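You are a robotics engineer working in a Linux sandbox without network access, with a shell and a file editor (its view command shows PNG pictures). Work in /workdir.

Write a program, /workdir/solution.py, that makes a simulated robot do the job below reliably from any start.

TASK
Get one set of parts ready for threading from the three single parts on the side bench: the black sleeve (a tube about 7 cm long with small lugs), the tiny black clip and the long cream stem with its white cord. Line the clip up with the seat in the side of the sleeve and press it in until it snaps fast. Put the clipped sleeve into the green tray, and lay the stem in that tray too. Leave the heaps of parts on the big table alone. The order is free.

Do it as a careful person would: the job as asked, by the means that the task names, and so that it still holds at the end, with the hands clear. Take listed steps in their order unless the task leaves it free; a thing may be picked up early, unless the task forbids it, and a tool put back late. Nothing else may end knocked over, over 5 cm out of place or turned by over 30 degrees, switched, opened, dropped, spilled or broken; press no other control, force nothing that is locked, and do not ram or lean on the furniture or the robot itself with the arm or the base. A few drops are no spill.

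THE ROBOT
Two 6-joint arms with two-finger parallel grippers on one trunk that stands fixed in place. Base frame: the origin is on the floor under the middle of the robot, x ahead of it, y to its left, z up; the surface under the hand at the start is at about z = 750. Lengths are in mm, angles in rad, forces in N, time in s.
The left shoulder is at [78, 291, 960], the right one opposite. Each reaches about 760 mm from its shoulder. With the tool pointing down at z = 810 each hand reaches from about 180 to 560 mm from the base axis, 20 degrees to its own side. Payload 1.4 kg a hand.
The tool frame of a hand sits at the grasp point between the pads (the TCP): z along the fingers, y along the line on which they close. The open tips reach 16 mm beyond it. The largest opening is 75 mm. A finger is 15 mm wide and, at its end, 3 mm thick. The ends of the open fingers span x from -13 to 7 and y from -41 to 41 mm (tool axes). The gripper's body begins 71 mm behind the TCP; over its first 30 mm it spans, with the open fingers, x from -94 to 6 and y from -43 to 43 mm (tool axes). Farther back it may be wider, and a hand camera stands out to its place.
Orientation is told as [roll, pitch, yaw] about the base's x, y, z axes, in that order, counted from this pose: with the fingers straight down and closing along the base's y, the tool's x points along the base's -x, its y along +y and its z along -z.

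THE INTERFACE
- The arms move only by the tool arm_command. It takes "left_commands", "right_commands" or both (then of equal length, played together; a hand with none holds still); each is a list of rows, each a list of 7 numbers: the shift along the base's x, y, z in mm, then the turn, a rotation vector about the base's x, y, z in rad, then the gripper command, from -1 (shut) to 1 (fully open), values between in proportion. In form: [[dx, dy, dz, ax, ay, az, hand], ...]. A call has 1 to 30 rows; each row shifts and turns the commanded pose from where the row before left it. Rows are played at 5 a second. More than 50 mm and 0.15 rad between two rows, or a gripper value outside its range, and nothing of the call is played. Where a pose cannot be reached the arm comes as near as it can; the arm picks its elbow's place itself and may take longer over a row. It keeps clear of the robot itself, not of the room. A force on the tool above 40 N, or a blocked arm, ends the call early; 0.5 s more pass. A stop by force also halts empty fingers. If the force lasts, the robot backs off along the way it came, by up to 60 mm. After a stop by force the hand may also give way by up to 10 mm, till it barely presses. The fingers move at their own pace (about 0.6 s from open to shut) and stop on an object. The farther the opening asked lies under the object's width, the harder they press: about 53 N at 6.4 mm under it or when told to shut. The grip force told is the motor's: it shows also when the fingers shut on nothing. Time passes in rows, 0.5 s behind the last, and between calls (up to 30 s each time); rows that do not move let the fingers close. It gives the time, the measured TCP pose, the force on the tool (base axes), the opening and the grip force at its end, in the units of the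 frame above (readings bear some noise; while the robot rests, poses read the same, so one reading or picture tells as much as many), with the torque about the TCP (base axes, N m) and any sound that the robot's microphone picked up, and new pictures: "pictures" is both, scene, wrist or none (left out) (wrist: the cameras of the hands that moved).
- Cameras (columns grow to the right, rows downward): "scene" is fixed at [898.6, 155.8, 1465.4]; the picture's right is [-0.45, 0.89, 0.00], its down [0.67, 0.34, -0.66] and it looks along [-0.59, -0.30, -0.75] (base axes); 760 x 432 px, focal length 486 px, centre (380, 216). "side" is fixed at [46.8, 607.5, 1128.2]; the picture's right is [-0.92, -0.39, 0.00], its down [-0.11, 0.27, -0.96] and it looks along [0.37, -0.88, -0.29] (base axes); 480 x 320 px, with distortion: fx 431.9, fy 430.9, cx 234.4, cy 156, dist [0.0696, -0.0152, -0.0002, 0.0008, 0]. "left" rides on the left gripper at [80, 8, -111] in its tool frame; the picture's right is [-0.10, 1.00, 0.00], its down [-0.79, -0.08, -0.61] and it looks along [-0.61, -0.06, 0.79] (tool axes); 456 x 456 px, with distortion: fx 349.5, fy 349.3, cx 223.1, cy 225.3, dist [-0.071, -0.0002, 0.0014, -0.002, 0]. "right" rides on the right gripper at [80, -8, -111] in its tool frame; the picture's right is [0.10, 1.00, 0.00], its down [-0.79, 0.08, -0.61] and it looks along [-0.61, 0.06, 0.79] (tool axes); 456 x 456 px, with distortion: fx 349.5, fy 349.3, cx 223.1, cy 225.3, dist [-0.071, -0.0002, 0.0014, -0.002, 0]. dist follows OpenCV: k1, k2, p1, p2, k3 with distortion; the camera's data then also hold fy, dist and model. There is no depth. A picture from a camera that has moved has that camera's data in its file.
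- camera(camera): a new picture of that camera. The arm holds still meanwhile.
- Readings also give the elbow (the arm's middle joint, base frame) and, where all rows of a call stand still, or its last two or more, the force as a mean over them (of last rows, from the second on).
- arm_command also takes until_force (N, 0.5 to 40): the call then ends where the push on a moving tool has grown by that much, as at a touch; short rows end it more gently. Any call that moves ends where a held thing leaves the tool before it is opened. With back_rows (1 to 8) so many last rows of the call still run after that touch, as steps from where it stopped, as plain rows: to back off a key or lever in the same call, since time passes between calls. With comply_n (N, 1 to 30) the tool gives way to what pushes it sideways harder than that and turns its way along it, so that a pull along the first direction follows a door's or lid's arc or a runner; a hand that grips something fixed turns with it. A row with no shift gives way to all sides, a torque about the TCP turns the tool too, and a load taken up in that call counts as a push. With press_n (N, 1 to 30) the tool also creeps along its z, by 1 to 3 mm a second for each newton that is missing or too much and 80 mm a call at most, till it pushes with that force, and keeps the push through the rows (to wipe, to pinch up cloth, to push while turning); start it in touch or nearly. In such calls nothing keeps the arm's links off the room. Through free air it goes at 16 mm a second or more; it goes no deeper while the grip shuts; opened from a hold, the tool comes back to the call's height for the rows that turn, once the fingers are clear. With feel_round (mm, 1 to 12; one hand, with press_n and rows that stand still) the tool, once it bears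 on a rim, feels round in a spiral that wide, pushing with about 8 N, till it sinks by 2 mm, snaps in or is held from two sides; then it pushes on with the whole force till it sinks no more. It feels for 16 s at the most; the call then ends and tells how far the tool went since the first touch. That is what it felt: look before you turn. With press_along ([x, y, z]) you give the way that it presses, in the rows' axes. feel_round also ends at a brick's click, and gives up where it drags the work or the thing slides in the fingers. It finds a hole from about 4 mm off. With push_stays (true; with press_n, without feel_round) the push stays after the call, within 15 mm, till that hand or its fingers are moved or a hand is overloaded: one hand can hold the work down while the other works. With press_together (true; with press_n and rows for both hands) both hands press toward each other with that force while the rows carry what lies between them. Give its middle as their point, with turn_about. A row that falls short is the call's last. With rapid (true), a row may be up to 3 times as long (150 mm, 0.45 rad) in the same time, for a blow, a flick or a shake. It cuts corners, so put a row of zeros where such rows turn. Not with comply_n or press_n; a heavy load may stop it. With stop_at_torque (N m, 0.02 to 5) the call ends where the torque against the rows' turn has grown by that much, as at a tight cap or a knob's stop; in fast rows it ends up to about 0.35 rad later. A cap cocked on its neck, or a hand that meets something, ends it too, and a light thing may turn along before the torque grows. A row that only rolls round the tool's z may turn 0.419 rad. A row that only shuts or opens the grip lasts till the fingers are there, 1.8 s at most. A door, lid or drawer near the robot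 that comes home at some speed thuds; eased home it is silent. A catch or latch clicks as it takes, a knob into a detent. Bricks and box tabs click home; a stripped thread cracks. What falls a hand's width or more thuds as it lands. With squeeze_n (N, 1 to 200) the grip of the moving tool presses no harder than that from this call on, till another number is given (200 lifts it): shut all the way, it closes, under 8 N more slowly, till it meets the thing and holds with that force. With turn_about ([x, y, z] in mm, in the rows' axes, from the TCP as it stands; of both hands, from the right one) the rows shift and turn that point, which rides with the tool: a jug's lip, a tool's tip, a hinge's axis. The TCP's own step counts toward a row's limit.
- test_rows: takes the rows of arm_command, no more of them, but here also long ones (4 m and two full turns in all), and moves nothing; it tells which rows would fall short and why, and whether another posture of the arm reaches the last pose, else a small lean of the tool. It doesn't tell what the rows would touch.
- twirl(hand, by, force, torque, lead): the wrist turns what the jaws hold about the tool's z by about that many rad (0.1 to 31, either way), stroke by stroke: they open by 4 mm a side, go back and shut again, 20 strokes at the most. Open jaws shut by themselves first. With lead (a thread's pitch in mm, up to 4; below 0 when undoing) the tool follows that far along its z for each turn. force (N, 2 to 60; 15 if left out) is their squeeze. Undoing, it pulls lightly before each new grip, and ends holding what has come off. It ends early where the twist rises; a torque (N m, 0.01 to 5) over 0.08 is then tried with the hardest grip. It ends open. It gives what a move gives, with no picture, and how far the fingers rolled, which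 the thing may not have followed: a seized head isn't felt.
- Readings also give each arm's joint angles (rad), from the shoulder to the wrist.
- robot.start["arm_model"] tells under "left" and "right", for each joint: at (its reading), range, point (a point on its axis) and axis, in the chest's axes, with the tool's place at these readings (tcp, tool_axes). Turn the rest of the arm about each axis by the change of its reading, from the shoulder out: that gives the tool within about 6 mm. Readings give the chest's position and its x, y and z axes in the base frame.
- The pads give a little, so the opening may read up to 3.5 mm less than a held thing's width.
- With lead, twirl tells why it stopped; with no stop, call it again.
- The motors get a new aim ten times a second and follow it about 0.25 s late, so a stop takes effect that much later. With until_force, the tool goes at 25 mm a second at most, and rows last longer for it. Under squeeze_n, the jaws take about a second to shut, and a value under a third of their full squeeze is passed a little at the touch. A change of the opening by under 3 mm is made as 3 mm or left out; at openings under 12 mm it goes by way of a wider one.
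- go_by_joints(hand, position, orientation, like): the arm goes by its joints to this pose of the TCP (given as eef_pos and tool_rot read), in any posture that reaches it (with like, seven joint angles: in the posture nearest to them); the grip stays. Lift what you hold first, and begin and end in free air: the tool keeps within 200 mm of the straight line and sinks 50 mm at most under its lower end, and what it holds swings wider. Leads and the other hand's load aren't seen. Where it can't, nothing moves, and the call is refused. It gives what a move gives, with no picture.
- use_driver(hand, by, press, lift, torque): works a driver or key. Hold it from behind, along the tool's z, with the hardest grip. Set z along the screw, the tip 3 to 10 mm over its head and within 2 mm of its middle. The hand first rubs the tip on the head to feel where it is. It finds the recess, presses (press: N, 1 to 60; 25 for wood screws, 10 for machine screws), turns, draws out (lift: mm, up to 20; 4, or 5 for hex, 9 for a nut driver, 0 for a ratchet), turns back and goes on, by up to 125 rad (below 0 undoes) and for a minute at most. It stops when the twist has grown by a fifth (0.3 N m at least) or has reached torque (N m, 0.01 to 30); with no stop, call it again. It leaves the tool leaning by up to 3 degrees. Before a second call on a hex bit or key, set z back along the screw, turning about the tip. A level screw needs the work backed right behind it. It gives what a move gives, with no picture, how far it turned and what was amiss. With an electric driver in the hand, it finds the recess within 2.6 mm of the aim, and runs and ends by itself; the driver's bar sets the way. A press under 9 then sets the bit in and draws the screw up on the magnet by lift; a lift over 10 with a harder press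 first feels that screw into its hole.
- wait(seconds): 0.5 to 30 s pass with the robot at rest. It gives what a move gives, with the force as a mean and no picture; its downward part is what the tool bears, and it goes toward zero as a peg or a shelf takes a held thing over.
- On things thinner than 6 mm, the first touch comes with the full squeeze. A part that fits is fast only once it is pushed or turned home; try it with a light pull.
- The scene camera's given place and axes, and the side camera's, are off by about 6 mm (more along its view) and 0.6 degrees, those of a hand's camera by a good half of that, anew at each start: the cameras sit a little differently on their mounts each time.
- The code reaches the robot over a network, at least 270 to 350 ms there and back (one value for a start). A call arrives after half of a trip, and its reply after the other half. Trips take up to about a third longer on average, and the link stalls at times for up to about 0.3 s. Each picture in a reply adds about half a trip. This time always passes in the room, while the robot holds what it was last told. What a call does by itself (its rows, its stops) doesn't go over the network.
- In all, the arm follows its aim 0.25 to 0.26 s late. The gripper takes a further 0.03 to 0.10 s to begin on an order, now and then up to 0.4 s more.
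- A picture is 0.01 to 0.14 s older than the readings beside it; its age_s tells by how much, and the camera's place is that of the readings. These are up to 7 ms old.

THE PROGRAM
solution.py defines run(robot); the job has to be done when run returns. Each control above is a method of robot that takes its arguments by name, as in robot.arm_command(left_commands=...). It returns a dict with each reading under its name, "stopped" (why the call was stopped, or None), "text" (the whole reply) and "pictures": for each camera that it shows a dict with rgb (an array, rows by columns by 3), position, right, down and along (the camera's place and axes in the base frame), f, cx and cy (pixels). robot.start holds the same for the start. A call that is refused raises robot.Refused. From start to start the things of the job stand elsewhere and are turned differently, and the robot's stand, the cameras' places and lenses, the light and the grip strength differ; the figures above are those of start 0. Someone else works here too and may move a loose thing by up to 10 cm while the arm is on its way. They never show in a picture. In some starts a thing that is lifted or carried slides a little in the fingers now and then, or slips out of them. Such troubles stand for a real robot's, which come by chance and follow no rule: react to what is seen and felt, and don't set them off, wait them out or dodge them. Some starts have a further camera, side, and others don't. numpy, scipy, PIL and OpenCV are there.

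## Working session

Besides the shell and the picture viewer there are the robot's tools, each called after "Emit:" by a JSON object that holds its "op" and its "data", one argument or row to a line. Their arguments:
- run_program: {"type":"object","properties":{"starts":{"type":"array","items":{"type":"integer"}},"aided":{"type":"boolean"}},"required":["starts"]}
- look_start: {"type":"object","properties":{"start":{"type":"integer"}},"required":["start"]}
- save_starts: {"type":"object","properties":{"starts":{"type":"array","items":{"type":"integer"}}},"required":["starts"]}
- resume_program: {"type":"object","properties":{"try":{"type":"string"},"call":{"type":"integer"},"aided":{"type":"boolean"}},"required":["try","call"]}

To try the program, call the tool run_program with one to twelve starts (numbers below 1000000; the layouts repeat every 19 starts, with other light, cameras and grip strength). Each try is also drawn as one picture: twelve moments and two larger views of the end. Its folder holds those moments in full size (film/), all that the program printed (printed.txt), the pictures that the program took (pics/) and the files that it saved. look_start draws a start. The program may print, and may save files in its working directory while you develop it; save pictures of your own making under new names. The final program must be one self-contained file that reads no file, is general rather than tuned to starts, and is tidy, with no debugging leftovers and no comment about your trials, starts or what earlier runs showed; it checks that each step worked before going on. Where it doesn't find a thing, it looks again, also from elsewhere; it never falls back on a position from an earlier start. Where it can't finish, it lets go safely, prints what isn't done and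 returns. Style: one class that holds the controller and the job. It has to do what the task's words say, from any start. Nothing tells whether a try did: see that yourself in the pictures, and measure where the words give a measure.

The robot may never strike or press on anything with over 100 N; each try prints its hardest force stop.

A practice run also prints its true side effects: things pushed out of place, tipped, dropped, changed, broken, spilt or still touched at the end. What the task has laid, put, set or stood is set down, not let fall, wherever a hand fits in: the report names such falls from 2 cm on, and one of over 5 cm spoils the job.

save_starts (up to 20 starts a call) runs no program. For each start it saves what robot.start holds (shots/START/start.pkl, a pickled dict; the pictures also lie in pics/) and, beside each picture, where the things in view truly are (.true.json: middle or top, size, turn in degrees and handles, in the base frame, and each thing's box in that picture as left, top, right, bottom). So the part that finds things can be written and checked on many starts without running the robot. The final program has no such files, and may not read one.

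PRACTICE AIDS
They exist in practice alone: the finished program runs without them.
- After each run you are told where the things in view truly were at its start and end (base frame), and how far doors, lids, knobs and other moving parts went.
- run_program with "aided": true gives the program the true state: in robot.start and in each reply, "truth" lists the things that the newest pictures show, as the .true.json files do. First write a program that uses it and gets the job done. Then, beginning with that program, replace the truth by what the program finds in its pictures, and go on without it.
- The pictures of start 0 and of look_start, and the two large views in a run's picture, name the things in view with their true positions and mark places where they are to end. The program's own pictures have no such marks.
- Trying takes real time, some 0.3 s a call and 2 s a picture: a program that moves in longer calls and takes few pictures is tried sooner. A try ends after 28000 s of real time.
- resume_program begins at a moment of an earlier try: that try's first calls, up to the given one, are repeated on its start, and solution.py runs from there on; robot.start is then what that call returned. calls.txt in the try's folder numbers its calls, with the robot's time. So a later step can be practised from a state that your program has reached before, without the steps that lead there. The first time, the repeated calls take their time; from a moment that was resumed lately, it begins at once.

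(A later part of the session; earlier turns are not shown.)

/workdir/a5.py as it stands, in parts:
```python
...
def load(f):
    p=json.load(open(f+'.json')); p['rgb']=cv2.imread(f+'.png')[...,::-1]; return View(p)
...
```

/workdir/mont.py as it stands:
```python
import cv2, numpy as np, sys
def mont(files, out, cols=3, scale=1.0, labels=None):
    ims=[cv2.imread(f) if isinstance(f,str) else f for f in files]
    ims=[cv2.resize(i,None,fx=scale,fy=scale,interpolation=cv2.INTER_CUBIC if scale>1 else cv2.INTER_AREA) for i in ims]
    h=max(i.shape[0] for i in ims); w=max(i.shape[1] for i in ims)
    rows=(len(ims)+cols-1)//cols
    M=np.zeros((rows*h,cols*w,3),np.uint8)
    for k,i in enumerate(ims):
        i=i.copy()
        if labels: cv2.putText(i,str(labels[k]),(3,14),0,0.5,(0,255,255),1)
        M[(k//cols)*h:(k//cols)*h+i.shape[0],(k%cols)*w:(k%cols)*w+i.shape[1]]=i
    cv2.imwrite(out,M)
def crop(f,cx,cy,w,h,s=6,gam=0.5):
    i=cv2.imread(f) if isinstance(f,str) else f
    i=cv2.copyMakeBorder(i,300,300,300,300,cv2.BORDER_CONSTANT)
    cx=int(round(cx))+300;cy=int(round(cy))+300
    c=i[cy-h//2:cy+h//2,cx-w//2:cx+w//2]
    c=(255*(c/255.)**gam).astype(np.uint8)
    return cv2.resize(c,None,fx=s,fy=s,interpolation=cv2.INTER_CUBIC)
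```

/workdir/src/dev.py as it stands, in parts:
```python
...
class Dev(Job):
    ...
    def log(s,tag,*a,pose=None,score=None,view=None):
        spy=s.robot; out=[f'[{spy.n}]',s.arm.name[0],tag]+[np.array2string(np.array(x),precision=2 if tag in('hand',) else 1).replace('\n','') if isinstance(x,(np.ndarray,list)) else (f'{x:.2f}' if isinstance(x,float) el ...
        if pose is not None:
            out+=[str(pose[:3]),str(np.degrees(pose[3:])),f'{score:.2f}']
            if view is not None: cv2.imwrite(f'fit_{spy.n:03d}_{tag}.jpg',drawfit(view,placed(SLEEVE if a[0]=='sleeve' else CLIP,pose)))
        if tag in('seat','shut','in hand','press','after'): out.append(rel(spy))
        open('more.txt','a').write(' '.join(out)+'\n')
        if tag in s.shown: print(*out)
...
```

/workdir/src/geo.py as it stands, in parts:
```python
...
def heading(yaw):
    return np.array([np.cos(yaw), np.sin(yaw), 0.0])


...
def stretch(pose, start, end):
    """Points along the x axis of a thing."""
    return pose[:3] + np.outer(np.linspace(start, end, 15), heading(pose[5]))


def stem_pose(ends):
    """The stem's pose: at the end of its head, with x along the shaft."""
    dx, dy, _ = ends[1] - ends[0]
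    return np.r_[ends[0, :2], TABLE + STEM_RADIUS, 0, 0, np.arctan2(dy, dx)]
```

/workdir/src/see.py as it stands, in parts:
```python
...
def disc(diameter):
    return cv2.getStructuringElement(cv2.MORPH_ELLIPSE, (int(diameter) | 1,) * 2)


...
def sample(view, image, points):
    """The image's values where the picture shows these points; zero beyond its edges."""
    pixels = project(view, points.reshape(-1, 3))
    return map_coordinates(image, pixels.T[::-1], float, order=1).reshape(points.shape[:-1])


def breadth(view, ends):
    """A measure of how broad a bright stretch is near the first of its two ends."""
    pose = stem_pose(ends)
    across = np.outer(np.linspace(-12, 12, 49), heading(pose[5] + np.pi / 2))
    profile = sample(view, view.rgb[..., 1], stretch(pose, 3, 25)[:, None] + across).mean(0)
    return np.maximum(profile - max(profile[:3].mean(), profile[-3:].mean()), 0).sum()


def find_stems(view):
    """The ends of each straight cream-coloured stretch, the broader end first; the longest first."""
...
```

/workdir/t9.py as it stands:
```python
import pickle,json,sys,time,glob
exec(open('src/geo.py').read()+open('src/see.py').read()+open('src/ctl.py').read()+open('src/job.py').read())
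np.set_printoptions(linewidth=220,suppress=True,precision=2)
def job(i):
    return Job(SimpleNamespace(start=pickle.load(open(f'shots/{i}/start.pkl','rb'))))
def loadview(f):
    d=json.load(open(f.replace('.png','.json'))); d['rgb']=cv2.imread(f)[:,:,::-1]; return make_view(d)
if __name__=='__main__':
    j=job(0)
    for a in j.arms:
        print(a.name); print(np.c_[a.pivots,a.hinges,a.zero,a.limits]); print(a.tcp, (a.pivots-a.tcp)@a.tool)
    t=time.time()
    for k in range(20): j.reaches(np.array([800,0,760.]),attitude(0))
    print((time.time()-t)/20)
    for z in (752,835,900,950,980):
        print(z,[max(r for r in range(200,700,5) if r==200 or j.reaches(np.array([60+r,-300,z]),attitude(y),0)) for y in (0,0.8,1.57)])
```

```bash
cd /workdir && cp -r src old/src_035
cat > ends.py <<'E'
import glob,sys
from t9 import *
from mont import mont
ims=[];L=[]
for d in sorted(sum((glob.glob(f'runs/{r}_start*') for r in sys.argv[1:]),[]),key=lambda d:int(d.split('start')[1])):
    f=sorted(glob.glob(d+'/pics/*scene.png'))[-1]; v=loadview(f); r,c=np.nonzero(cv2.morphologyEx(v.green.astype(np.uint8),cv2.MORPH_OPEN,disc(7))); x,y=int(c.mean()),int(r.mean())
    im=cv2.copyMakeBorder(cv2.imread(f),200,200,200,200,0)[y+85:y+315,x+60:x+340]; ims.append(im); L.append(d[5:])
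mont(ims,'v/a.png',4 if len(ims)>6 else 3,1.1 if len(ims)>6 else 1.3,L)
E
python3 ends.py 035; for s in 0 1 2 8 11 15; do echo == $s; grep -E " (seat|after|in hand|pick|table|clasp clip)|snap" runs/035_start$s/more.txt | sed -E 's/ S[0-9-]+,[0-9-]+//; s/seat False/dry/; s/seat True/TOUCH/' | cut -c1-125; done
```

```text
== 0
[108] l table 755.34
[111] l pick [-3.4  0.7  0.5] [ 0.2  0.2 -1.8]
[114] l pick [-0.2 -2.5 -1.4] [ 0.1 -0.1  1.9]
[117] l pick [-0.4  1.5 -0.7] [ 0.3  0.1 -2.6]
[120] l pick [-1.4  0.3  1.5] [ 0.2  0.  -0.5]
[123] l pick [ 0.2 -0.5 -0.3] [0.1 0.  1. ]
[125] l clasp clip 6.3 [330.9  70.  757. ]
[127] l in hand -6.60 4.90 1.20 6.3 | true [-36.2 101.9  19. ] dy217 t1,0
[133] l dry [ 1.4  1.6 10.3] 10.33 [-0.1  0.  -0.3] 1.30 1.00 | true [ 3.   1.1 20. ] dy180 t1,0
[136] l dry [0.3 0.1 4.2] 4.25 [ 0.1  0.3 -0.1] 0.80 1.00 | true [ 2.2  0.5 14. ] dy180 t1,0
[139] l TOUCH [ 0.4 -0.7  0.4] 0.37 [-0.1  0.   0.2] 1.50 1.00 | true [ 2.8 -0.3 10. ] dy180 t1,0
[143] l after open | true [ 2.8 -0.3 10. ] dy180 t0,0
[146] l dry [ 4.9 -0.9 21.6] 21.56 [ 1.7  1.8 -0.3] 2.70 1.00 | true [ 2.8 -0.3 10. ] dy180 t0,0
[149] l dry [-0.7  1.1  4.8] 4.84 [ 0.1  0.  -0.2] 1.20 1.00 | true [ 2.8 -0.3 10. ] dy180 t0,0
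[152] l dry [0.3 0.2 5.6] 5.63 [ 0.2 -0.1 -0.2] 0.80 1.00 | true [ 2.8 -0.3 10. ] dy180 t0,0
[155] l TOUCH [-0.2 -0.5  0.4] -0.23 [ 0.3  0.  -0.2] 2.00 1.00 | true [ 2.8 -0.3 10. ] dy180 t0,0
  [158] heard: snap
[161] l after press | true [2.2 0.5 9. ] dy180 t0,0
== 1
[106] l table 752.53
[109] l pick [-4.7  2.9 -0.9] [-0.1 -0.2  1.8]
[112] l pick [-1.4  0.4 -0.6] [-0.1 -0.2  2.6]
[114] l clasp clip 6.2 [276.2  69.4 754. ]
[116] l in hand -5.80 5.70 1.30 6.2 | true [23.2 61.7 18. ] dy167 t0,0
[122] l dry [-1.9 -0.2  9.5] 9.54 [0.1 0.3 0.1] 2.30 1.00 | true [-1.   0.2 20. ] dy180 t0,0
[125] l dry [ 1.4 -1.2  7. ] 7.04 [ 0.2  0.4 -0. ] 2.10 1.00 | true [ 2.9 -0.6 17. ] dy179 t0,0
[128] l dry [-0.1  1.2  3.2] 3.17 [ 0.2  0.5 -0.1] 2.70 1.00 | true [ 0.2  1.  14. ] dy179 t0,0
[131] l dry [ 0.3 -0.5  6.6] 6.56 [0.2 0.5 0.2] 1.60 1.00 | true [ 1.  -0.2 17. ] dy179 t1,0
[134] l TOUCH [ 0.8 -0.4  0.4] 0.33 [0.2 0.5 0.1] 3.60 1.00 | true [ 2.  -0.4 10. ] dy180 t1,0
[138] l after open | true [ 2.  -0.4 10. ] dy180 t0,0
[141] l dry [ 3.1 -5.5 19.3] 19.31 [ 1.2  1.5 -0.3] 1.90 1.00 | true [ 2.  -0.4 10. ] dy180 t0,0
[144] l dry [0.7 2.4 4.9] 4.91 [-0.1 -0.2 -0.2] 1.50 1.00 | true [ 2.  -0.4 10. ] dy180 t0,0
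[147] l dry [-1.  -0.6  6.6] 6.56 [ 0.  -0.  -0.4] 1.10 1.00 | true [ 2.  -0.4 10. ] dy180 t0,0
[150] l TOUCH [ 0.1 -0.5  0.4] -0.20 [ 0.2  0.1 -0.4] 3.50 1.00 | true [ 2.  -0.4 10. ] dy180 t1,0
  [153] heard: snap
[156] l after press | true [ 2.  -0.4  9. ] dy180 t0,0
== 2
[111] l table 747.35
[114] l pick [-0.4  1.3  0.3] [ 0.1 -0.2 -1.9]
[116] l clasp clip 6.2 [279.4 119.6 749.7]
[118] l in hand -6.90 4.50 2.30 6.2 | true [ -24.3 -136.9   20. ] dy246 t1,0
[125] l dry [-3.9  4.8  9.3] 9.30 [ 0.3  0.2 -0.2] 2.40 1.00 | true [-2.7  4.2 19. ] dy180 t1,0
[128] l dry [ 1.5 -0.4  6.2] 6.18 [0.4 0.2 0.1] 2.00 1.00 | true [ 3.2 -0.1 16. ] dy180 t1,0
[131] l dry [0.9 0.1 5.5] 5.46 [0.4 0.3 0. ] 2.50 1.00 | true [ 2.2  0.3 16. ] dy180 t1,0
[134] l TOUCH [ 0.2 -0.5  0.4] -0.30 [ 0.4  0.3 -2.3] 3.10 1.00 | true [ 1.9 -0.6 10. ] dy182 t1,0
[138] l after open | true [ 2.2  0.3 10. ] dy181 t0,0
[141] l dry [ 5.2  5.4 23. ] 23.00 [ 1.2  2.  -0.1] 1.30 1.00 | true [ 2.2  0.3 10. ] dy181 t0,0
[144] l dry [-0.6 -0.3  3.6] 3.63 [ 0.  -0.3  0.1] 1.70 1.00 | true [ 2.2  0.3 10. ] dy181 t0,0
[147] l TOUCH [-1.7 -0.8  0.4] -0.70 [-0.  -0.2 -0. ] 2.40 1.00 | true [ 2.2  0.3 10. ] dy181 t0,0
[150] l TOUCH [-0.2  0.7  0.4] -0.32 [ 0.1 -0.2  0. ] 3.20 1.00 | true [ 2.2  0.3 10. ] dy181 t0,0
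  [153] heard: snap
[156] l after press | true [2.2 0.3 9. ] dy181 t0,0
== 8
[123] l table 755.07
[126] l pick [-6.4  1.3  1.2] [-0.1 -0.2 -3.1]
[129] l pick [-0.5 -1.5 -0.6] [ 0.  -0.2 -3.3]
[131] l clasp clip 6.2 [327.  167.8 755.4]
[133] l in hand -6.30 5.10 0.31 6.2 | true [62.4 48.  18. ] dy13 t1,0
[139] l dry [-3.2 -3.3 10.2] 10.21 [ 0.1  0.2 -0.1] 1.70 -1.00 | true [-1.3 -3.4 20. ] dy0 t0,0
[142] l dry [-0.5 -0.1  7.1] 7.06 [ 0.2  0.4 -0.1] 1.80 -1.00 | true [ 1.   0.2 17. ] dy0 t1,0
[145] l TOUCH [-2.4 -0.9  0.4] 1.36 [0.2 0.5 0.3] 5.20 -1.00 | true [ 0.2 -1.  11. ] dy-1 t1,0
[148] l TOUCH [1.9 0.7 0.4] 1.27 [ 0.2  0.3 -1. ] 4.20 -1.00 | true [ 3.9  0.9 11. ] dy1 t1,0
[151] l TOUCH [-0.8  0.3  0.4] 1.45 [ 0.1  0.5 -1.2] 4.40 -1.00 | true [ 1.9  0.4 11. ] dy1 t1,0
[155] l after open | true [ 2.2 -0.5 10. ] dy1 t0,0
[158] l dry [-7.4 -0.2 22.8] 22.83 [ 0.5  1.7 -1.1] 1.20 -1.00 | true [ 2.2 -0.5 10. ] dy1 t0,0
[161] l dry [-0.4 -0.4  3.8] 3.79 [ 0.5 -0.3 -1.4] 1.20 -1.00 | true [ 2.2 -0.5 10. ] dy1 t0,0
[164] l TOUCH [-0.2  1.2  0.4] 1.17 [ 0.5 -0.3 -1.7] 2.90 -1.00 | true [ 2.2 -0.5 10. ] dy1 t0,0
[167] l TOUCH [-0.5  0.4  0.4] 1.13 [ 0.4 -0.4 -1.5] 3.80 -1.00 | true [ 2.2 -0.5 10. ] dy1 t0,0
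  [170] heard: snap
[173] l after press | true [ 2.2 -0.5  9. ] dy1 t0,0
== 11
[114] r table 756.62
[117] r pick [-5.1 -0.5 -0.8] [-0.1  0.1  4.2]
[120] r pick [-2.2 -0.8  0.9] [-0.2  0.2  3.3]
[123] r pick [ 0.3  0.2 -0.5] [-0.2  0.2  0.9]
[125] r clasp clip 6.2 [ 380.  -123.2  757.6]
[127] r in hand -6.40 5.10 0.88 6.2 | true [-52.8 -90.8  18. ] dy242 t0,0
[133] r dry [-2.2  2.8  7.2] 7.19 [ 0.2 -0.2  0. ] 2.40 1.00 | true [-0.4  3.6 18. ] dy179 t0,0
[136] r dry [-0.1  1.2  5.8] 5.80 [ 0.3 -0.1 -0.2] 0.60 1.00 | true [ 1.8  1.3 16. ] dy179 t1,0
[139] r dry [ 1.1 -0.8  6.2] 6.18 [ 0.1 -0.   0.3] 1.30 1.00 | true [ 3.1 -0.5 17. ] dy179 t0,0
[142] r dry [-1.3 -1.1  5.4] 5.36 [ 0.1 -0.1  0.3] 1.90 1.00 | true [ 0.9 -0.5 16. ] dy179 t0,0
[145] r dry [ 2.  -0.1  6.1] 6.11 [ 0.1 -0.   0.3] 2.00 1.00 | true [ 3.6  0.4 17. ] dy179 t0,0
[148] r dry [-1.1  1.5  6.2] 6.22 [ 0.1 -0.  -0.1] 1.30 1.00 | true [ 0.9  1.8 16. ] dy179 t0,0
[151] r dry [-0.8 -0.5  3.7] 3.67 [ 0.3 -0.2  0. ] 0.60 1.00 | true [ 1.4  0.4 15. ] dy179 t1,0
[154] r TOUCH [-0.3 -0.2  0.4] -0.66 [ 0.1 -0.1 -0.1] 2.10 1.00 | true [ 0.9 -0.5 10. ] dy180 t0,0
[158] r after open | true [ 1.8 -0.9 10. ] dy180 t0,0
[161] r dry [ 5.3  1.4 24.5] 24.46 [-1.3  1.4 -0.1] 1.70 1.00 | true [ 1.8 -0.9 10. ] dy180 t0,0
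[164] r dry [-0.1 -0.7  6.5] 6.53 [-0.1  0.2  0.1] 1.20 1.00 | true [ 1.8 -0.9 10. ] dy180 t0,0
[167] r TOUCH [-1.3  0.2  0.4] -0.78 [ 0.3  0.1 -0.2] 1.30 1.00 | true [ 2.2 -0.  10. ] dy180 t0,0
  [170] heard: snap
[173] r after press | true [ 2.2 -0.   9. ] dy180 t0,0
== 15
[111] l table 751.41
[114] l pick [-1.6  1.1  0.2] [ 0.2  0.6 -0.7]
[116] l clasp clip 6.3 [283.  112.7 753.6]
[118] l in hand -4.70 6.60 2.21 6.3 | true [-85.4 135.9  18. ] dy128 t0,0
[124] l dry [3.3 2.4 6.7] 6.67 [ 0.5  0.6 -0.4] 1.10 1.00 | true [ 5.9  2.3 16. ] dy181 t1,0
[127] l dry [-0.9 -0.5  4.5] 4.47 [ 0.4  0.3 -0.3] 1.30 1.00 | true [ 1.4 -0.1 14. ] dy181 t1,0
[130] l TOUCH [-0.8 -0.7  0.4] 0.37 [ 0.5  0.5 -1. ] 1.10 1.00 | true [ 2.1 -0.9 11. ] dy182 t1,0
[134] l after open | true [ 2.2  0.6 10. ] dy182 t0,0
[137] l dry [ 1.9 -5.7 25.5] 25.52 [ 1.3  2.1 -1.4] 0.90 1.00 | true [ 2.2  0.6 10. ] dy182 t0,0
[140] l dry [-0.4  0.3  5.6] 5.61 [ 0.2 -0.1 -1.4] 1.00 1.00 | true [ 2.2  0.6 10. ] dy182 t0,0
[143] l TOUCH [ 0.  -0.3  0.4] 0.30 [ 0.2  0.  -1.5] 3.30 1.00 | true [ 2.2  0.6 10. ] dy182 t1,0
  [146] heard: snap
[149] l after press | true [2.2 0.6 9. ] dy182 t0,0
```

View /workdir/v/a.png

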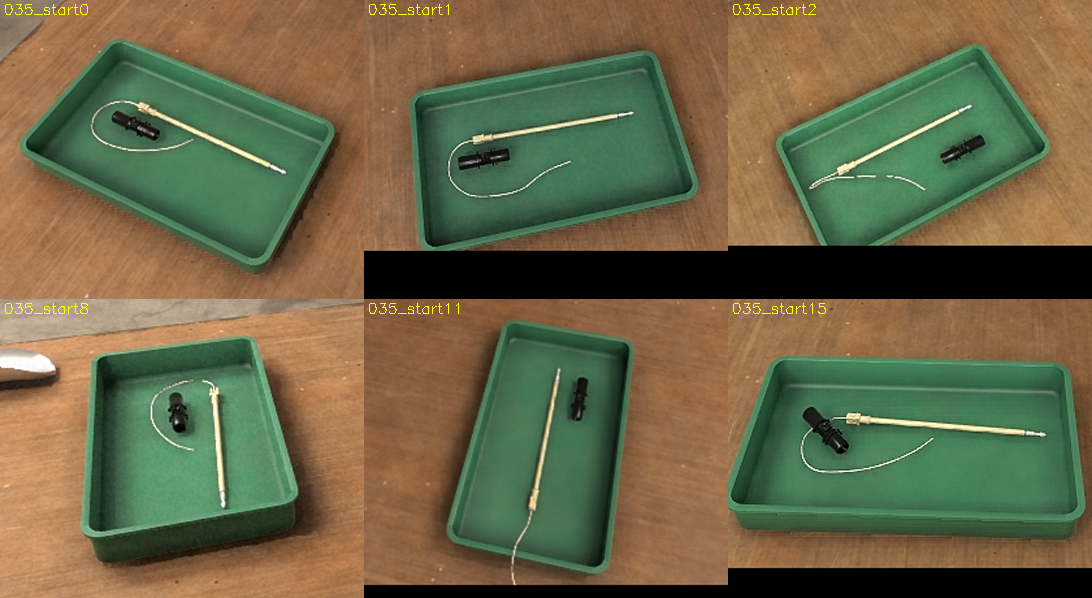

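```bash
cd /workdir && grep -E "stem plan|clasp|tray \[" runs/035_start11/more.txt | cut -c1-150; ls runs/035_start11/pics | grep scene.png | tr '\n' ' '; python3 - <<'E'
import pickle,numpy as np
L=pickle.load(open('runs/035_start11/log.pkl','rb'))
for i,(k,kw,o) in enumerate(L[:90]):
    t=[t for t in o.get('truth',[]) if 'cord' in t['name']]
    if i>42 and t and k!='camera' and i<64: print(i+1,o.get('left_eef_pos'),np.array(t[0]['corners']).astype(int).tolist())
import glob
from mont import *
F=sorted(glob.glob('runs/035_start11/pics/*scene.png'))
mont([cv2.imread(f)[100:,150:600] for f in F[5:9]],'v/a.png',2,1.1,[f[-13:] for f in F[5:9]])
E
```

```text
[3] r search tray [624.7 123.1 755.7   0.    0.    0. ]
[12] l tray [-168.5    0.    24.     0.     4.7] [ -0.9 -13.    0.6   0.    0.    0. ] 0.99 [-57.2 127.8   0.    0.    0.    0. ]
[17] l clasp tray 2.7 [456.3 104.6 774.5]
[32] r search tray [562.9 247.8 752.4   0.    0.    0. ]
[33] l stem plan [170.    0.   -3.    0.3   3.1] [654.9 250.4 756.    0.    0.    3.2]
[37] l stem plan [50.   0.  -3.   0.3  0. ] [471.  245.3 756.    0.    0.    0. ]
[50] l clasp stem 4.6 [524.6  33.9 760.1]
[68] r search tray [563.  247.9 752.2   0.    0.    0. ]
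[71] l tray [-168.5    0.    24.     0.     4.7] [ 1.6 -2.1  0.5  0.   0.  -0. ] 0.97 [  61.7 -124.7    0.     0.     0.     0. ]
[77] l clasp tray 2.7 [394.6 241.7 773.8]
[90] r search tray [627.  126.6 750.9   0.    0.    0. ]
[125] r clasp clip 6.2 [ 380.  -123.2  757.6]
[176] r search tray [627.  126.6 751.1   0.    0.    0. ]
[191] l clasp sleeve 18.2 [350.8 -34.5 760.4]
[205] r search tray [626.9 126.6 751.    0.    0.    0. ]
000_scene.png 003_scene.png 004_scene.png 019_scene.png 039_scene.png 040_scene.png 068_scene.png 084_scene.png 094_scene.png 111_scene.png 112_scene.png 113_scene.png 208_scene.png 209_scene.png 229_scene.png 238_scene.png 44 [511.5, 36.3, 787.5] [[542, -111, 756], [559, -139, 754], [739, -48, 751], [739, -48, 751]]
46 [516.0, 35.8, 780.1] [[542, -111, 756], [559, -139, 754], [739, -48, 751], [739, -48, 751]]
47 [519.1, 35.8, 769.4] [[542, -111, 756], [559, -139, 754], [739, -48, 751], [739, -48, 751]]
48 [520.2, 35.9, 770.2] [[542, -111, 756], [559, -139, 754], [739, -48, 751], [739, -48, 751]]
49 [521.2, 35.7, 771.9] [[542, -111, 756], [559, -139, 754], [739, -48, 751], [739, -48, 751]]
50 [521.4, 35.7, 772.0] [[547, -110, 756], [563, -139, 754], [738, -46, 751], [738, -46, 751]]
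51 [521.2, 35.2, 790.7] [[548, -110, 772], [564, -137, 765], [725, -66, 751], [735, -46, 751]]
52 [518.2, 35.2, 825.0] [[546, -109, 808], [560, -134, 797], [723, -62, 751], [728, -52, 751]]
53 [511.6, 38.8, 954.2] [[554, -144, 872], [587, -125, 759], [602, -111, 751], [541, -107, 952]]
54 [680.0, 260.9, 1096.2] [[797, 268, 1187], [805, 269, 1195], [837, 297, 1044], [822, 305, 981]]
56 [600.0, 257.1, 929.0] [[751, 265, 933], [807, 247, 803], [793, 279, 751], [780, 297, 751]]
57 [527.9, 243.0, 810.7] [[678, 249, 793], [678, 249, 793], [834, 267, 751], [835, 322, 751]]
58 [528.0, 242.7, 813.1] [[678, 249, 795], [678, 249, 795], [834, 267, 751], [835, 322, 751]]
59 [540.0, 241.8, 808.3] [[691, 249, 799], [773, 215, 766], [834, 268, 751], [835, 322, 751]]
60 [516.6, 244.3, 776.3] [[667, 252, 762], [667, 252, 762], [835, 290, 751], [841, 323, 751]]
61 [517.7, 244.6, 772.5] [[668, 251, 760], [668, 251, 760], [835, 290, 751], [841, 323, 751]]
62 [517.9, 244.4, 773.8] [[668, 251, 760], [668, 251, 760], [835, 290, 751], [841, 323, 751]]
63 [517.8, 244.5, 773.5] [[668, 251, 760], [668, 251, 760], [835, 290, 751], [841, 323, 751]]
64 [519.6, 244.1, 802.5] [[668, 251, 760], [668, 251, 760], [835, 290, 751], [841, 323, 751]]
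```

View /workdir/v/a.png

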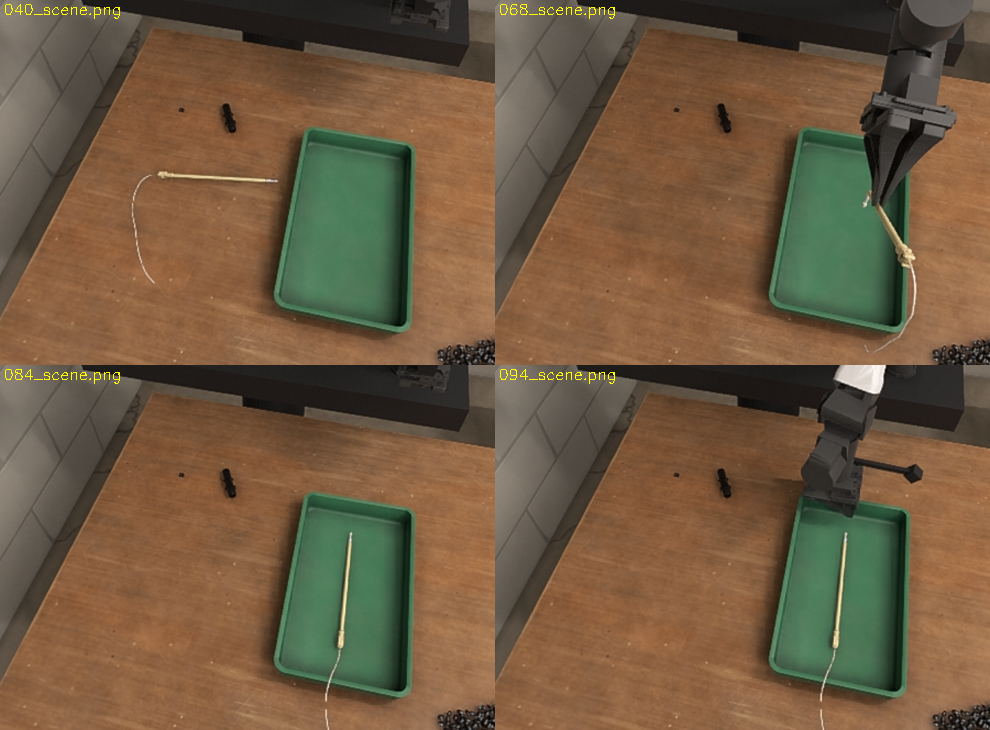

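```bash
cd /workdir && grep -E " stem \[" runs/035_start11/more.txt | cut -c1-150; ls runs/035_start11/pics | grep left.png | tr '\n' ' '; cat > t15.py <<'E'
from t9 import *
from mont import mont
F=sorted(glob.glob('runs/035_start11/pics/0[45]*left.png'))
for f in F:
    v=loadview(f)
    for e in find_stems(v)[:1]:
        print(f[-12:],e.ravel(),breadth(v,e),breadth(v,e[::-1]))
        for ee in (e,e[::-1]):
            pose=stem_pose(ee); across=np.outer(np.linspace(-12,12,17),heading(pose[5]+np.pi/2)); print(sample(v,v.rgb[...,1],stretch(pose,3,25)[:,None]+across).mean(0).astype(int))
mont(F,'v/a.png',3,0.9)
E
python3 t15.py
```

```text
[4] r search stem [[ 542.2 -111.7  754. ] [ 523.3   -5.4  754. ]]
[33] r search stem [[ 541.8 -110.5  754. ] [ 507.    83.5  754. ]]
[37] l stem [[ 507.3   83.9  754. ] [ 541.1 -101.2  754. ]] 7.01
[40] l stem [[ 507.5   83.2  754. ] [ 540.9 -100.9  754. ]] 2.19
[45] l stem [[ 552.  -150.8  754. ] [ 509.3   84.9  754. ]] 6.28
000_left.png 006_left.png 009_left.png 011_left.png 014_left.png 045_left.png 048_left.png 054_left.png 088_left.png 212_left.png 217_left.png 045_left.png [ 551.26 -146.87  754.    507.81   80.34  754.  ] 1559.0574815380255 1024.8863639747003
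[ 83  83  82  82  99 154 182 180 173 162 142  95  65  64  68  71  73]
[106 105 102  97  84  66  89 170 209 220 191  92  93 102 110 112 109]
048_left.png [ 551.54 -148.12  754.    508.12   79.54  754.  ] 1309.98520395092 974.9169532145297
[ 94  92  88  87 115 162 176 175 170 159 133  87  59  60  66  75  81]
[111 110 108  99  86  63  80 163 212 224 189 103 100 106 113 116 114]
054_left.png [ 556.79 -175.22  754.    509.19   84.69  754.  ] 1258.3513818548254 846.9444743798907
[ 91  90  89  87 100 150 160 161 158 150 147 136 100  90  91  93  94]
[ 85  82  80  74  62  48  75 153 195 211 185  91  97 104 112 113 111]
```

View /workdir/v/a.png

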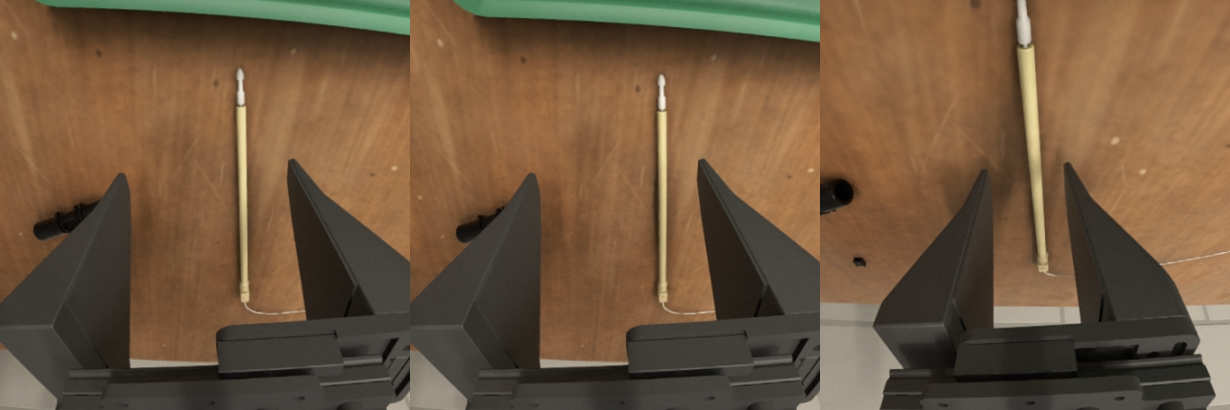

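```bash
cd /workdir && grep -vE "track" runs/035_start1/more.txt | sed -n '/after press/,$p' | cut -c1-170; python3 - <<'E'
import pickle,numpy as np
L=pickle.load(open('runs/035_start1/log.pkl','rb'))
for i,(k,kw,o) in enumerate(L):
    if 170<i<181 and k!='camera': print(i+1,o.get('right_eef_pos'),o.get('right_tool_rot'),o['right_finger_gap'],o['right_joint angles'],len(kw.get('right_commands',[])),np.sum(kw.get('right_commands',[[0]*7]),0)[:6].round(2))
E
```

```text
[156] l after press | true [ 2.  -0.4  9. ] dy180 t0,0 S268,5
[159] r search tray [ 526.2 -179.8  750.3    0.     0.     1.6]
[159] r left the sleeve is not in the tray
[160] r search sleeve [266.3  -6.4 758.4   0.    0.   -3. ]
[167] r hand [[ 0.01  0.22  0.75] [-0.1   0.57  0.01] [-0.39  0.68 -1.15]] [ 2.29 -1.5   0.46] [-0.48 -0.47  0.2 ] 0.94
[169] r recognise sleeve [274.6  -1.7 762. ] [-0.6  0.  11. ] 1.93
[169] r sleeve plan [-26.4   0.   -6.    0.    0. ] [ 528.  -257.8  760.9    0.     0.     1.6]
  [177] right hand out of reach, approached as far as the arm can: row 5 (row 5: the arm would meet the robot's body; short by 3.0 mm and 0.0 rad)
[177] SETBACK the right arm stopped: out of reach
[181] r search tray [ 526.3 -179.9  750.5    0.     0.     1.6]
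[181] r left the sleeve is not in the tray
[182] r search sleeve [266.1  -6.4 758.4   0.    0.   -3. ]
[185] r recognise sleeve [273.1  -0.2 762.2] [-0.5  0.  11.3] 2.09
[185] r sleeve plan [-26.4   0.   -6.    0.    0. ] [ 528.  -257.9  760.9    0.     0.     1.6]
  [193] right hand out of reach, approached as far as the arm can: row 5 (row 5: the arm would meet the robot's body; short by 4.0 mm and 0.0 rad)
[193] SETBACK the right arm stopped: out of reach
[197] r search tray [ 526.3 -179.8  750.4    0.     0.     1.6]
[197] r left the sleeve is not in the tray
[198] r search sleeve [266.4  -6.4 758.4   0.    0.   -3. ]
[201] r recognise sleeve [273.1  -0.3 762.4] [-0.2  0.  11.3] 2.00
[201] r sleeve plan [-26.4   0.   -6.    0.    0. ] [ 528.1 -257.8  760.9    0.     0.     1.6]
[212] r clasp sleeve 18.4 [247.8  -4.8 755.4]
[226] r search tray [ 526.7 -180.   750.2    0.     0.     1.6]
[226] r left
172 [248.6, -2.6, 809.7] [-0.049, -0.023, 0.181] 40.0 [0.942, 0.6, 0.0, 1.738, 0.82, 1.621, 0.763] 2 [-1.8e+00  1.0e+00 -3.9e+01  1.0e-02 -1.0e-02  0.0e+00]
173 [247.8, -4.5, 801.8] [-0.054, -0.019, 0.185] 40.0 [0.944, 0.614, 0.0, 1.749, 0.799, 1.623, 0.759] 1 [-1.8  -2.4  -7.   -0.01  0.01  0.  ]
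175 [246.5, -4.1, 786.5] [-0.056, -0.014, 0.19] 40.0 [0.946, 0.651, 0.0, 1.763, 0.756, 1.621, 0.756] 2 [-1.80e+00  1.20e+00 -1.55e+01  1.00e-02  1.00e-02  1.00e-02]
176 [246.0, -2.7, 772.4] [-0.04, -0.012, 0.195] 40.0 [0.944, 0.679, 0.0, 1.782, 0.7, 1.609, 0.75] 3 [-5.00e-01  8.00e-01 -1.42e+01  1.00e-02  0.00e+00  0.00e+00]
177 [245.4, -2.5, 766.6] [-0.04, -0.012, 0.197] 40.0 [0.946, 0.691, 0.0, 1.785, 0.682, 1.609, 0.749] 5 [  0.    0.  -16.7   0.    0.    0. ]
178 [239.1, -10.2, 788.2] [-0.067, 0.021, 0.199] 40.0 [0.948, 0.648, 0.0, 1.768, 0.785, 1.606, 0.749] 2 [-3.10e+00 -1.20e+00  4.03e+01 -1.00e-02  1.00e-02  1.00e-02]
179 [240.0, -8.7, 846.9] [-0.068, 0.023, 0.202] 40.0 [0.948, 0.546, 0.0, 1.67, 0.986, 1.606, 0.747] 3 [ 0.   0.  58.5  0.   0.   0. ]
180 [208.0, -296.0, 955.6] [-0.026, 0.026, 0.0] 40.0 [0.042, -0.281, 0.0, 2.168, 1.283, 1.595, 0.042] 9 [-3.150e+01 -2.895e+02  1.048e+02  3.000e-02  1.000e-02 -2.100e-01]
```

```bash
cd /workdir && wc -l src/*.py && cat build.py && cat src/geo.py
```

```text
  234 src/ctl.py
   50 src/dev.py
  196 src/geo.py
  468 src/job.py
  328 src/see.py
   15 src/x1.py
   22 src/x2.py
   26 src/x3.py
   25 src/x4.py
   15 src/x5.py
    5 src/x6.py
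   15 src/x7.py
 1399 total
import sys,os
parts=['geo','see','ctl','job']
s=''.join(open(f'src/{p}.py').read() for p in parts if os.path.exists(f'src/{p}.py'))
for a in sys.argv[1:]: s+='\n\n'+open(f'src/{a}.py').read()
open('solution.py','w').write(s)
compile(s,'solution.py','exec'); print(len(s.splitlines()),'lines')
"""Snap the clip into the sleeve, then lay the sleeve and the stem in the green tray.

Lengths are in mm, angles in rad. The pose of a thing is [x, y, z, roll, pitch, yaw] in the base
frame; its shape is a list of convex parts, each given by its corner points.
"""
import collections
import contextlib
import itertools
import re
from types import SimpleNamespace

import cv2
import numpy as np
from scipy.ndimage import map_coordinates
from scipy.optimize import least_squares
from scipy.spatial.transform import Rotation

TABLE = 750.0
UP = np.array([0.0, 0.0, 1.0])
FINGERS_DOWN = np.diag([-1.0, 1.0, -1.0])
HANDS = ("left", "right")
JOINTS = [0, 1, 3, 4, 5, 6]                      # the readings that belong to real joints
STIFFNESS = np.array([80e3, 80e3, 80e3, 10e3, 10e3, 10e3])    # N mm / rad
FULL_GAP = 75.0
CRUISE = 835.0                                   # fingertip height that clears the tray
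PARK_HEIGHT = 940.0
TIP = np.array([1.4, 0.0, 16.0])                 # middle of the fingers' ends, tool frame
WRIST = np.array([-44.0, 0.0, -240.0])           # end of the forearm, tool frame


# ---------------------------------------------------------------- geometry

def turn(vector):
    return Rotation.from_rotvec(vector).as_matrix()


def turn_between(start, end):
    return Rotation.from_matrix(end @ start.T).as_rotvec()


def heading(yaw):
    return np.array([np.cos(yaw), np.sin(yaw), 0.0])


def wrap(angle, period=2 * np.pi):
    return (angle + period / 2) % period - period / 2


def attitude(yaw, lean=(0, 0, 0)):
    """Tool axes: fingers down, turned by yaw, then leaned by a rotation vector."""
    return turn(lean) @ turn(yaw * UP) @ FINGERS_DOWN


def yaw_and_lean(axes):
    """The inverse of attitude."""
    axis = np.cross(UP, -axes[:, 2])
    lean = axis / np.sinc(np.arccos(np.clip(-axes[2, 2], -1, 1)) / np.pi)
    level = turn(-lean) @ axes
    return np.arctan2(-level[1, 0], -level[0, 0]), lean


def led(pose, lead):
    """A (position, axes) pair moved on by a shift and a turn."""
    return pose[0] + lead[:3], turn(lead[3:]) @ pose[1]


def axes_of(pose):
    return Rotation.from_euler("xyz", pose[3:]).as_matrix()


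def placed(parts, pose):
    axes = axes_of(pose)
    return [part @ axes.T + pose[:3] for part in parts]


def local(points, pose):
    return (points - pose[:3]) @ axes_of(pose)


def box(xs, ys, zs):
    return np.array(list(itertools.product(xs, ys, zs)), float)


def tube(*rings):
    """A body round the x axis, from its (x, radius) rings."""
    a = np.linspace(0, 2 * np.pi, 36, endpoint=False)
    return np.vstack([np.c_[np.full(len(a), x), r * np.cos(a), r * np.sin(a)] for x, r in rings])


def rounded_plate(half_x, half_y, radius, z):
    a = np.linspace(0, np.pi / 2, 5)
    corner = np.c_[half_x - radius + radius * np.cos(a), half_y - radius + radius * np.sin(a)]
    ring = np.vstack([corner * signs for signs in itertools.product((1, -1), repeat=2)])
    return np.c_[ring, np.full(len(ring), z)]


def fingertips(gap):
    """The last 20 mm of both fingers, tool frame."""
    return [np.vstack([box((6.6, -3.85), (s * gap / 2, s * (gap / 2 + 2.8)), (16,)),
                       box((6.6, -24.9), (s * gap / 2, s * (gap / 2 + 6.3)), (-4,))]) for s in (-1, 1)]


def finger_roots(gap):
    """The rest of both fingers and the gripper's body, tool frame."""
    roots = [np.vstack([box((6.6, -25), (s * gap / 2, s * (gap / 2 + 6.3)), (-4,)),
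                        box((6.6, -80), (s * gap / 2, s * (gap / 2 + 34)), (-60,))]) for s in (-1, 1)]
    return roots + [box((10, -94), (-75, 75), (-56, -75))]


def box_distance(points, pose, half):
    """How far points lie outside a level rectangle, seen from above; inside counts negative."""
    beyond = abs(local(points, pose)[..., :2]) - half
    return np.linalg.norm(np.maximum(beyond, 0), axis=-1) + np.minimum(beyond.max(-1), 0)


# ---------------------------------------------------------------- the things

SLEEVE = ([tube((-34, 8.4), (-6.65, 8.4)), tube((-6.65, 7.5), (15.2, 7.5)), tube((15.2, 7.5), (34, 7.7))]
          + [tube((x - 0.8, 8.8), (x + 0.8, 8.8)) for x in (10.6, 15.2)]
          + [box((x - 0.8, x + 0.8), (-11.1, 11.1), (-2.2, 2.2)) for x in (-8.4, 10.6, 15.2)]
          + [box((-4, 8.1), (-4.2, 4.2), (0, 8.1))])
SLEEVE_RADIUS = 8.4
SEAT = np.array([2.0, 0.0, 6.8])                 # where the loose clip's foot rests on the sleeve
CLIP = [box((-6, 6), (-4, 4), (-2.5, 2.5))]
CLIP_HEIGHT = 5.0
CLIP_FOOT = 2.0                                  # how far the held clip stands out of the fingers
BLUR_DEPTH = 2.0                                 # blur shrinks a dark figure, so it seems this much lower
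FAIR_FIT = {"sleeve": 0.45, "clip": 0.3}          # least share of an outline that has to be seen
TRAY_HALF = np.array([170.0, 100.0])
TRAY_HEIGHT = 45.0
TRAY_FLOOR = 2.5
TRAY = [np.vstack([rounded_plate(174.7, 104.7, 19, z) for z in (42, TRAY_HEIGHT)]),
        np.vstack([rounded_plate(170, 100, 16, 42), rounded_plate(166.5, 96.5, 14.5, 0)])]
STEM_RADIUS = 3.5
STEM_LENGTH = 225.0                              # from the head's end to the end of the white tip
CORD_FREE = 1045.0                               # height of the stem's head at which the cord clears the tray
UNSEEN = 0.1                                     # chance that ground out of the picture is taken

# A grip is [x, y, z, lean, yaw] in the axes of the thing; grips and resting places carry a cost.
LEANS = (0.0, 0.17, -0.17, 0.35, -0.35)
FLIPS = (0.0, np.pi)
TRAY_GRIPS = ([(1.5 * abs(x) + 400 * abs(lean), np.array([x, side * 98.5, 24, lean, flip]))
               for x in range(-90, 91, 15) for side in (-1, 1) for lean in LEANS for flip in FLIPS]
              + [(150 + 1.5 * abs(y), np.array([side * 168.5, y, 24, 0, np.pi / 2 + flip]))
                 for y in (-30, 0, 30) for side in (-1, 1) for flip in FLIPS])
STEM_GRIPS = [(0.2 * abs(x - 80) + 300 * abs(lean), np.array([x, 0, -3, lean, flip]))
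              for x in range(50, 171, 15) for lean in LEANS for flip in FLIPS]
SLEEVE_GRIPS = [(500 * abs(lean), np.array([-23 - 3.4 * np.cos(flip), 0, -6, lean, flip]))
                for lean in LEANS for flip in FLIPS]


def in_hand(pose, grip):
    """The hand's pose for a grip on a thing."""
    axes = axes_of(pose)
    return pose[:3] + axes @ grip[:3], axes @ turn(grip[4] * UP) @ attitude(0, (0, -grip[3], 0))


def clears_tray(tip, axes, tray):
    """Whether the hand in this pose stays off the tray's walls, with its fingers a little open."""
    for part in fingertips(30) + finger_roots(30):
        corners = (part - TIP) @ axes.T + tip
        points = np.linspace(corners[:, None], corners[None], 9).reshape(-1, 3)
        distance = box_distance(points[points[:, 2] < TABLE + TRAY_HEIGHT + 8], tray, TRAY_HALF)
        if not ((distance > 10).all() or (distance < -18).all()):
            return False
    return True


def in_tray(tray, x, y, z, roll, yaw):
    return np.r_[tray[:3] + axes_of(tray) @ (x, y, z + TRAY_FLOOR), roll, 0, tray[5] + yaw]


def stem_rests(tray):
    """Poses for the stem along the tray, with room for the cord in front of its head."""
    return [(0.3 * abs(y) + 300 * abs(roll), in_tray(tray, -92 * np.cos(flip), y, STEM_RADIUS, roll, flip))
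            for y in (-55, -30, 0, 30, 55) for flip in FLIPS for roll in LEANS]


def sleeve_rests(tray):
    """Poses for the sleeve on the tray's floor."""
    rests = [(300 * abs(roll), in_tray(tray, x, y, SLEEVE_RADIUS, roll, yaw))
             for x in range(-130, 131, 26) for y in range(-60, 61, 20)
             for yaw in np.arange(8) * np.pi / 4 for roll in LEANS]
    return [(cost, rest) for cost, rest in rests
            if box_distance(stretch(rest, -36, 36), tray, TRAY_HALF).max() < -35]


def stretch(pose, start, end):
    """Points along the x axis of a thing."""
    return pose[:3] + np.outer(np.linspace(start, end, 15), heading(pose[5]))


def stem_pose(ends):
    """The stem's pose: at the end of its head, with x along the shaft."""
    dx, dy, _ = ends[1] - ends[0]
    return np.r_[ends[0, :2], TABLE + STEM_RADIUS, 0, 0, np.arctan2(dy, dx)]
```

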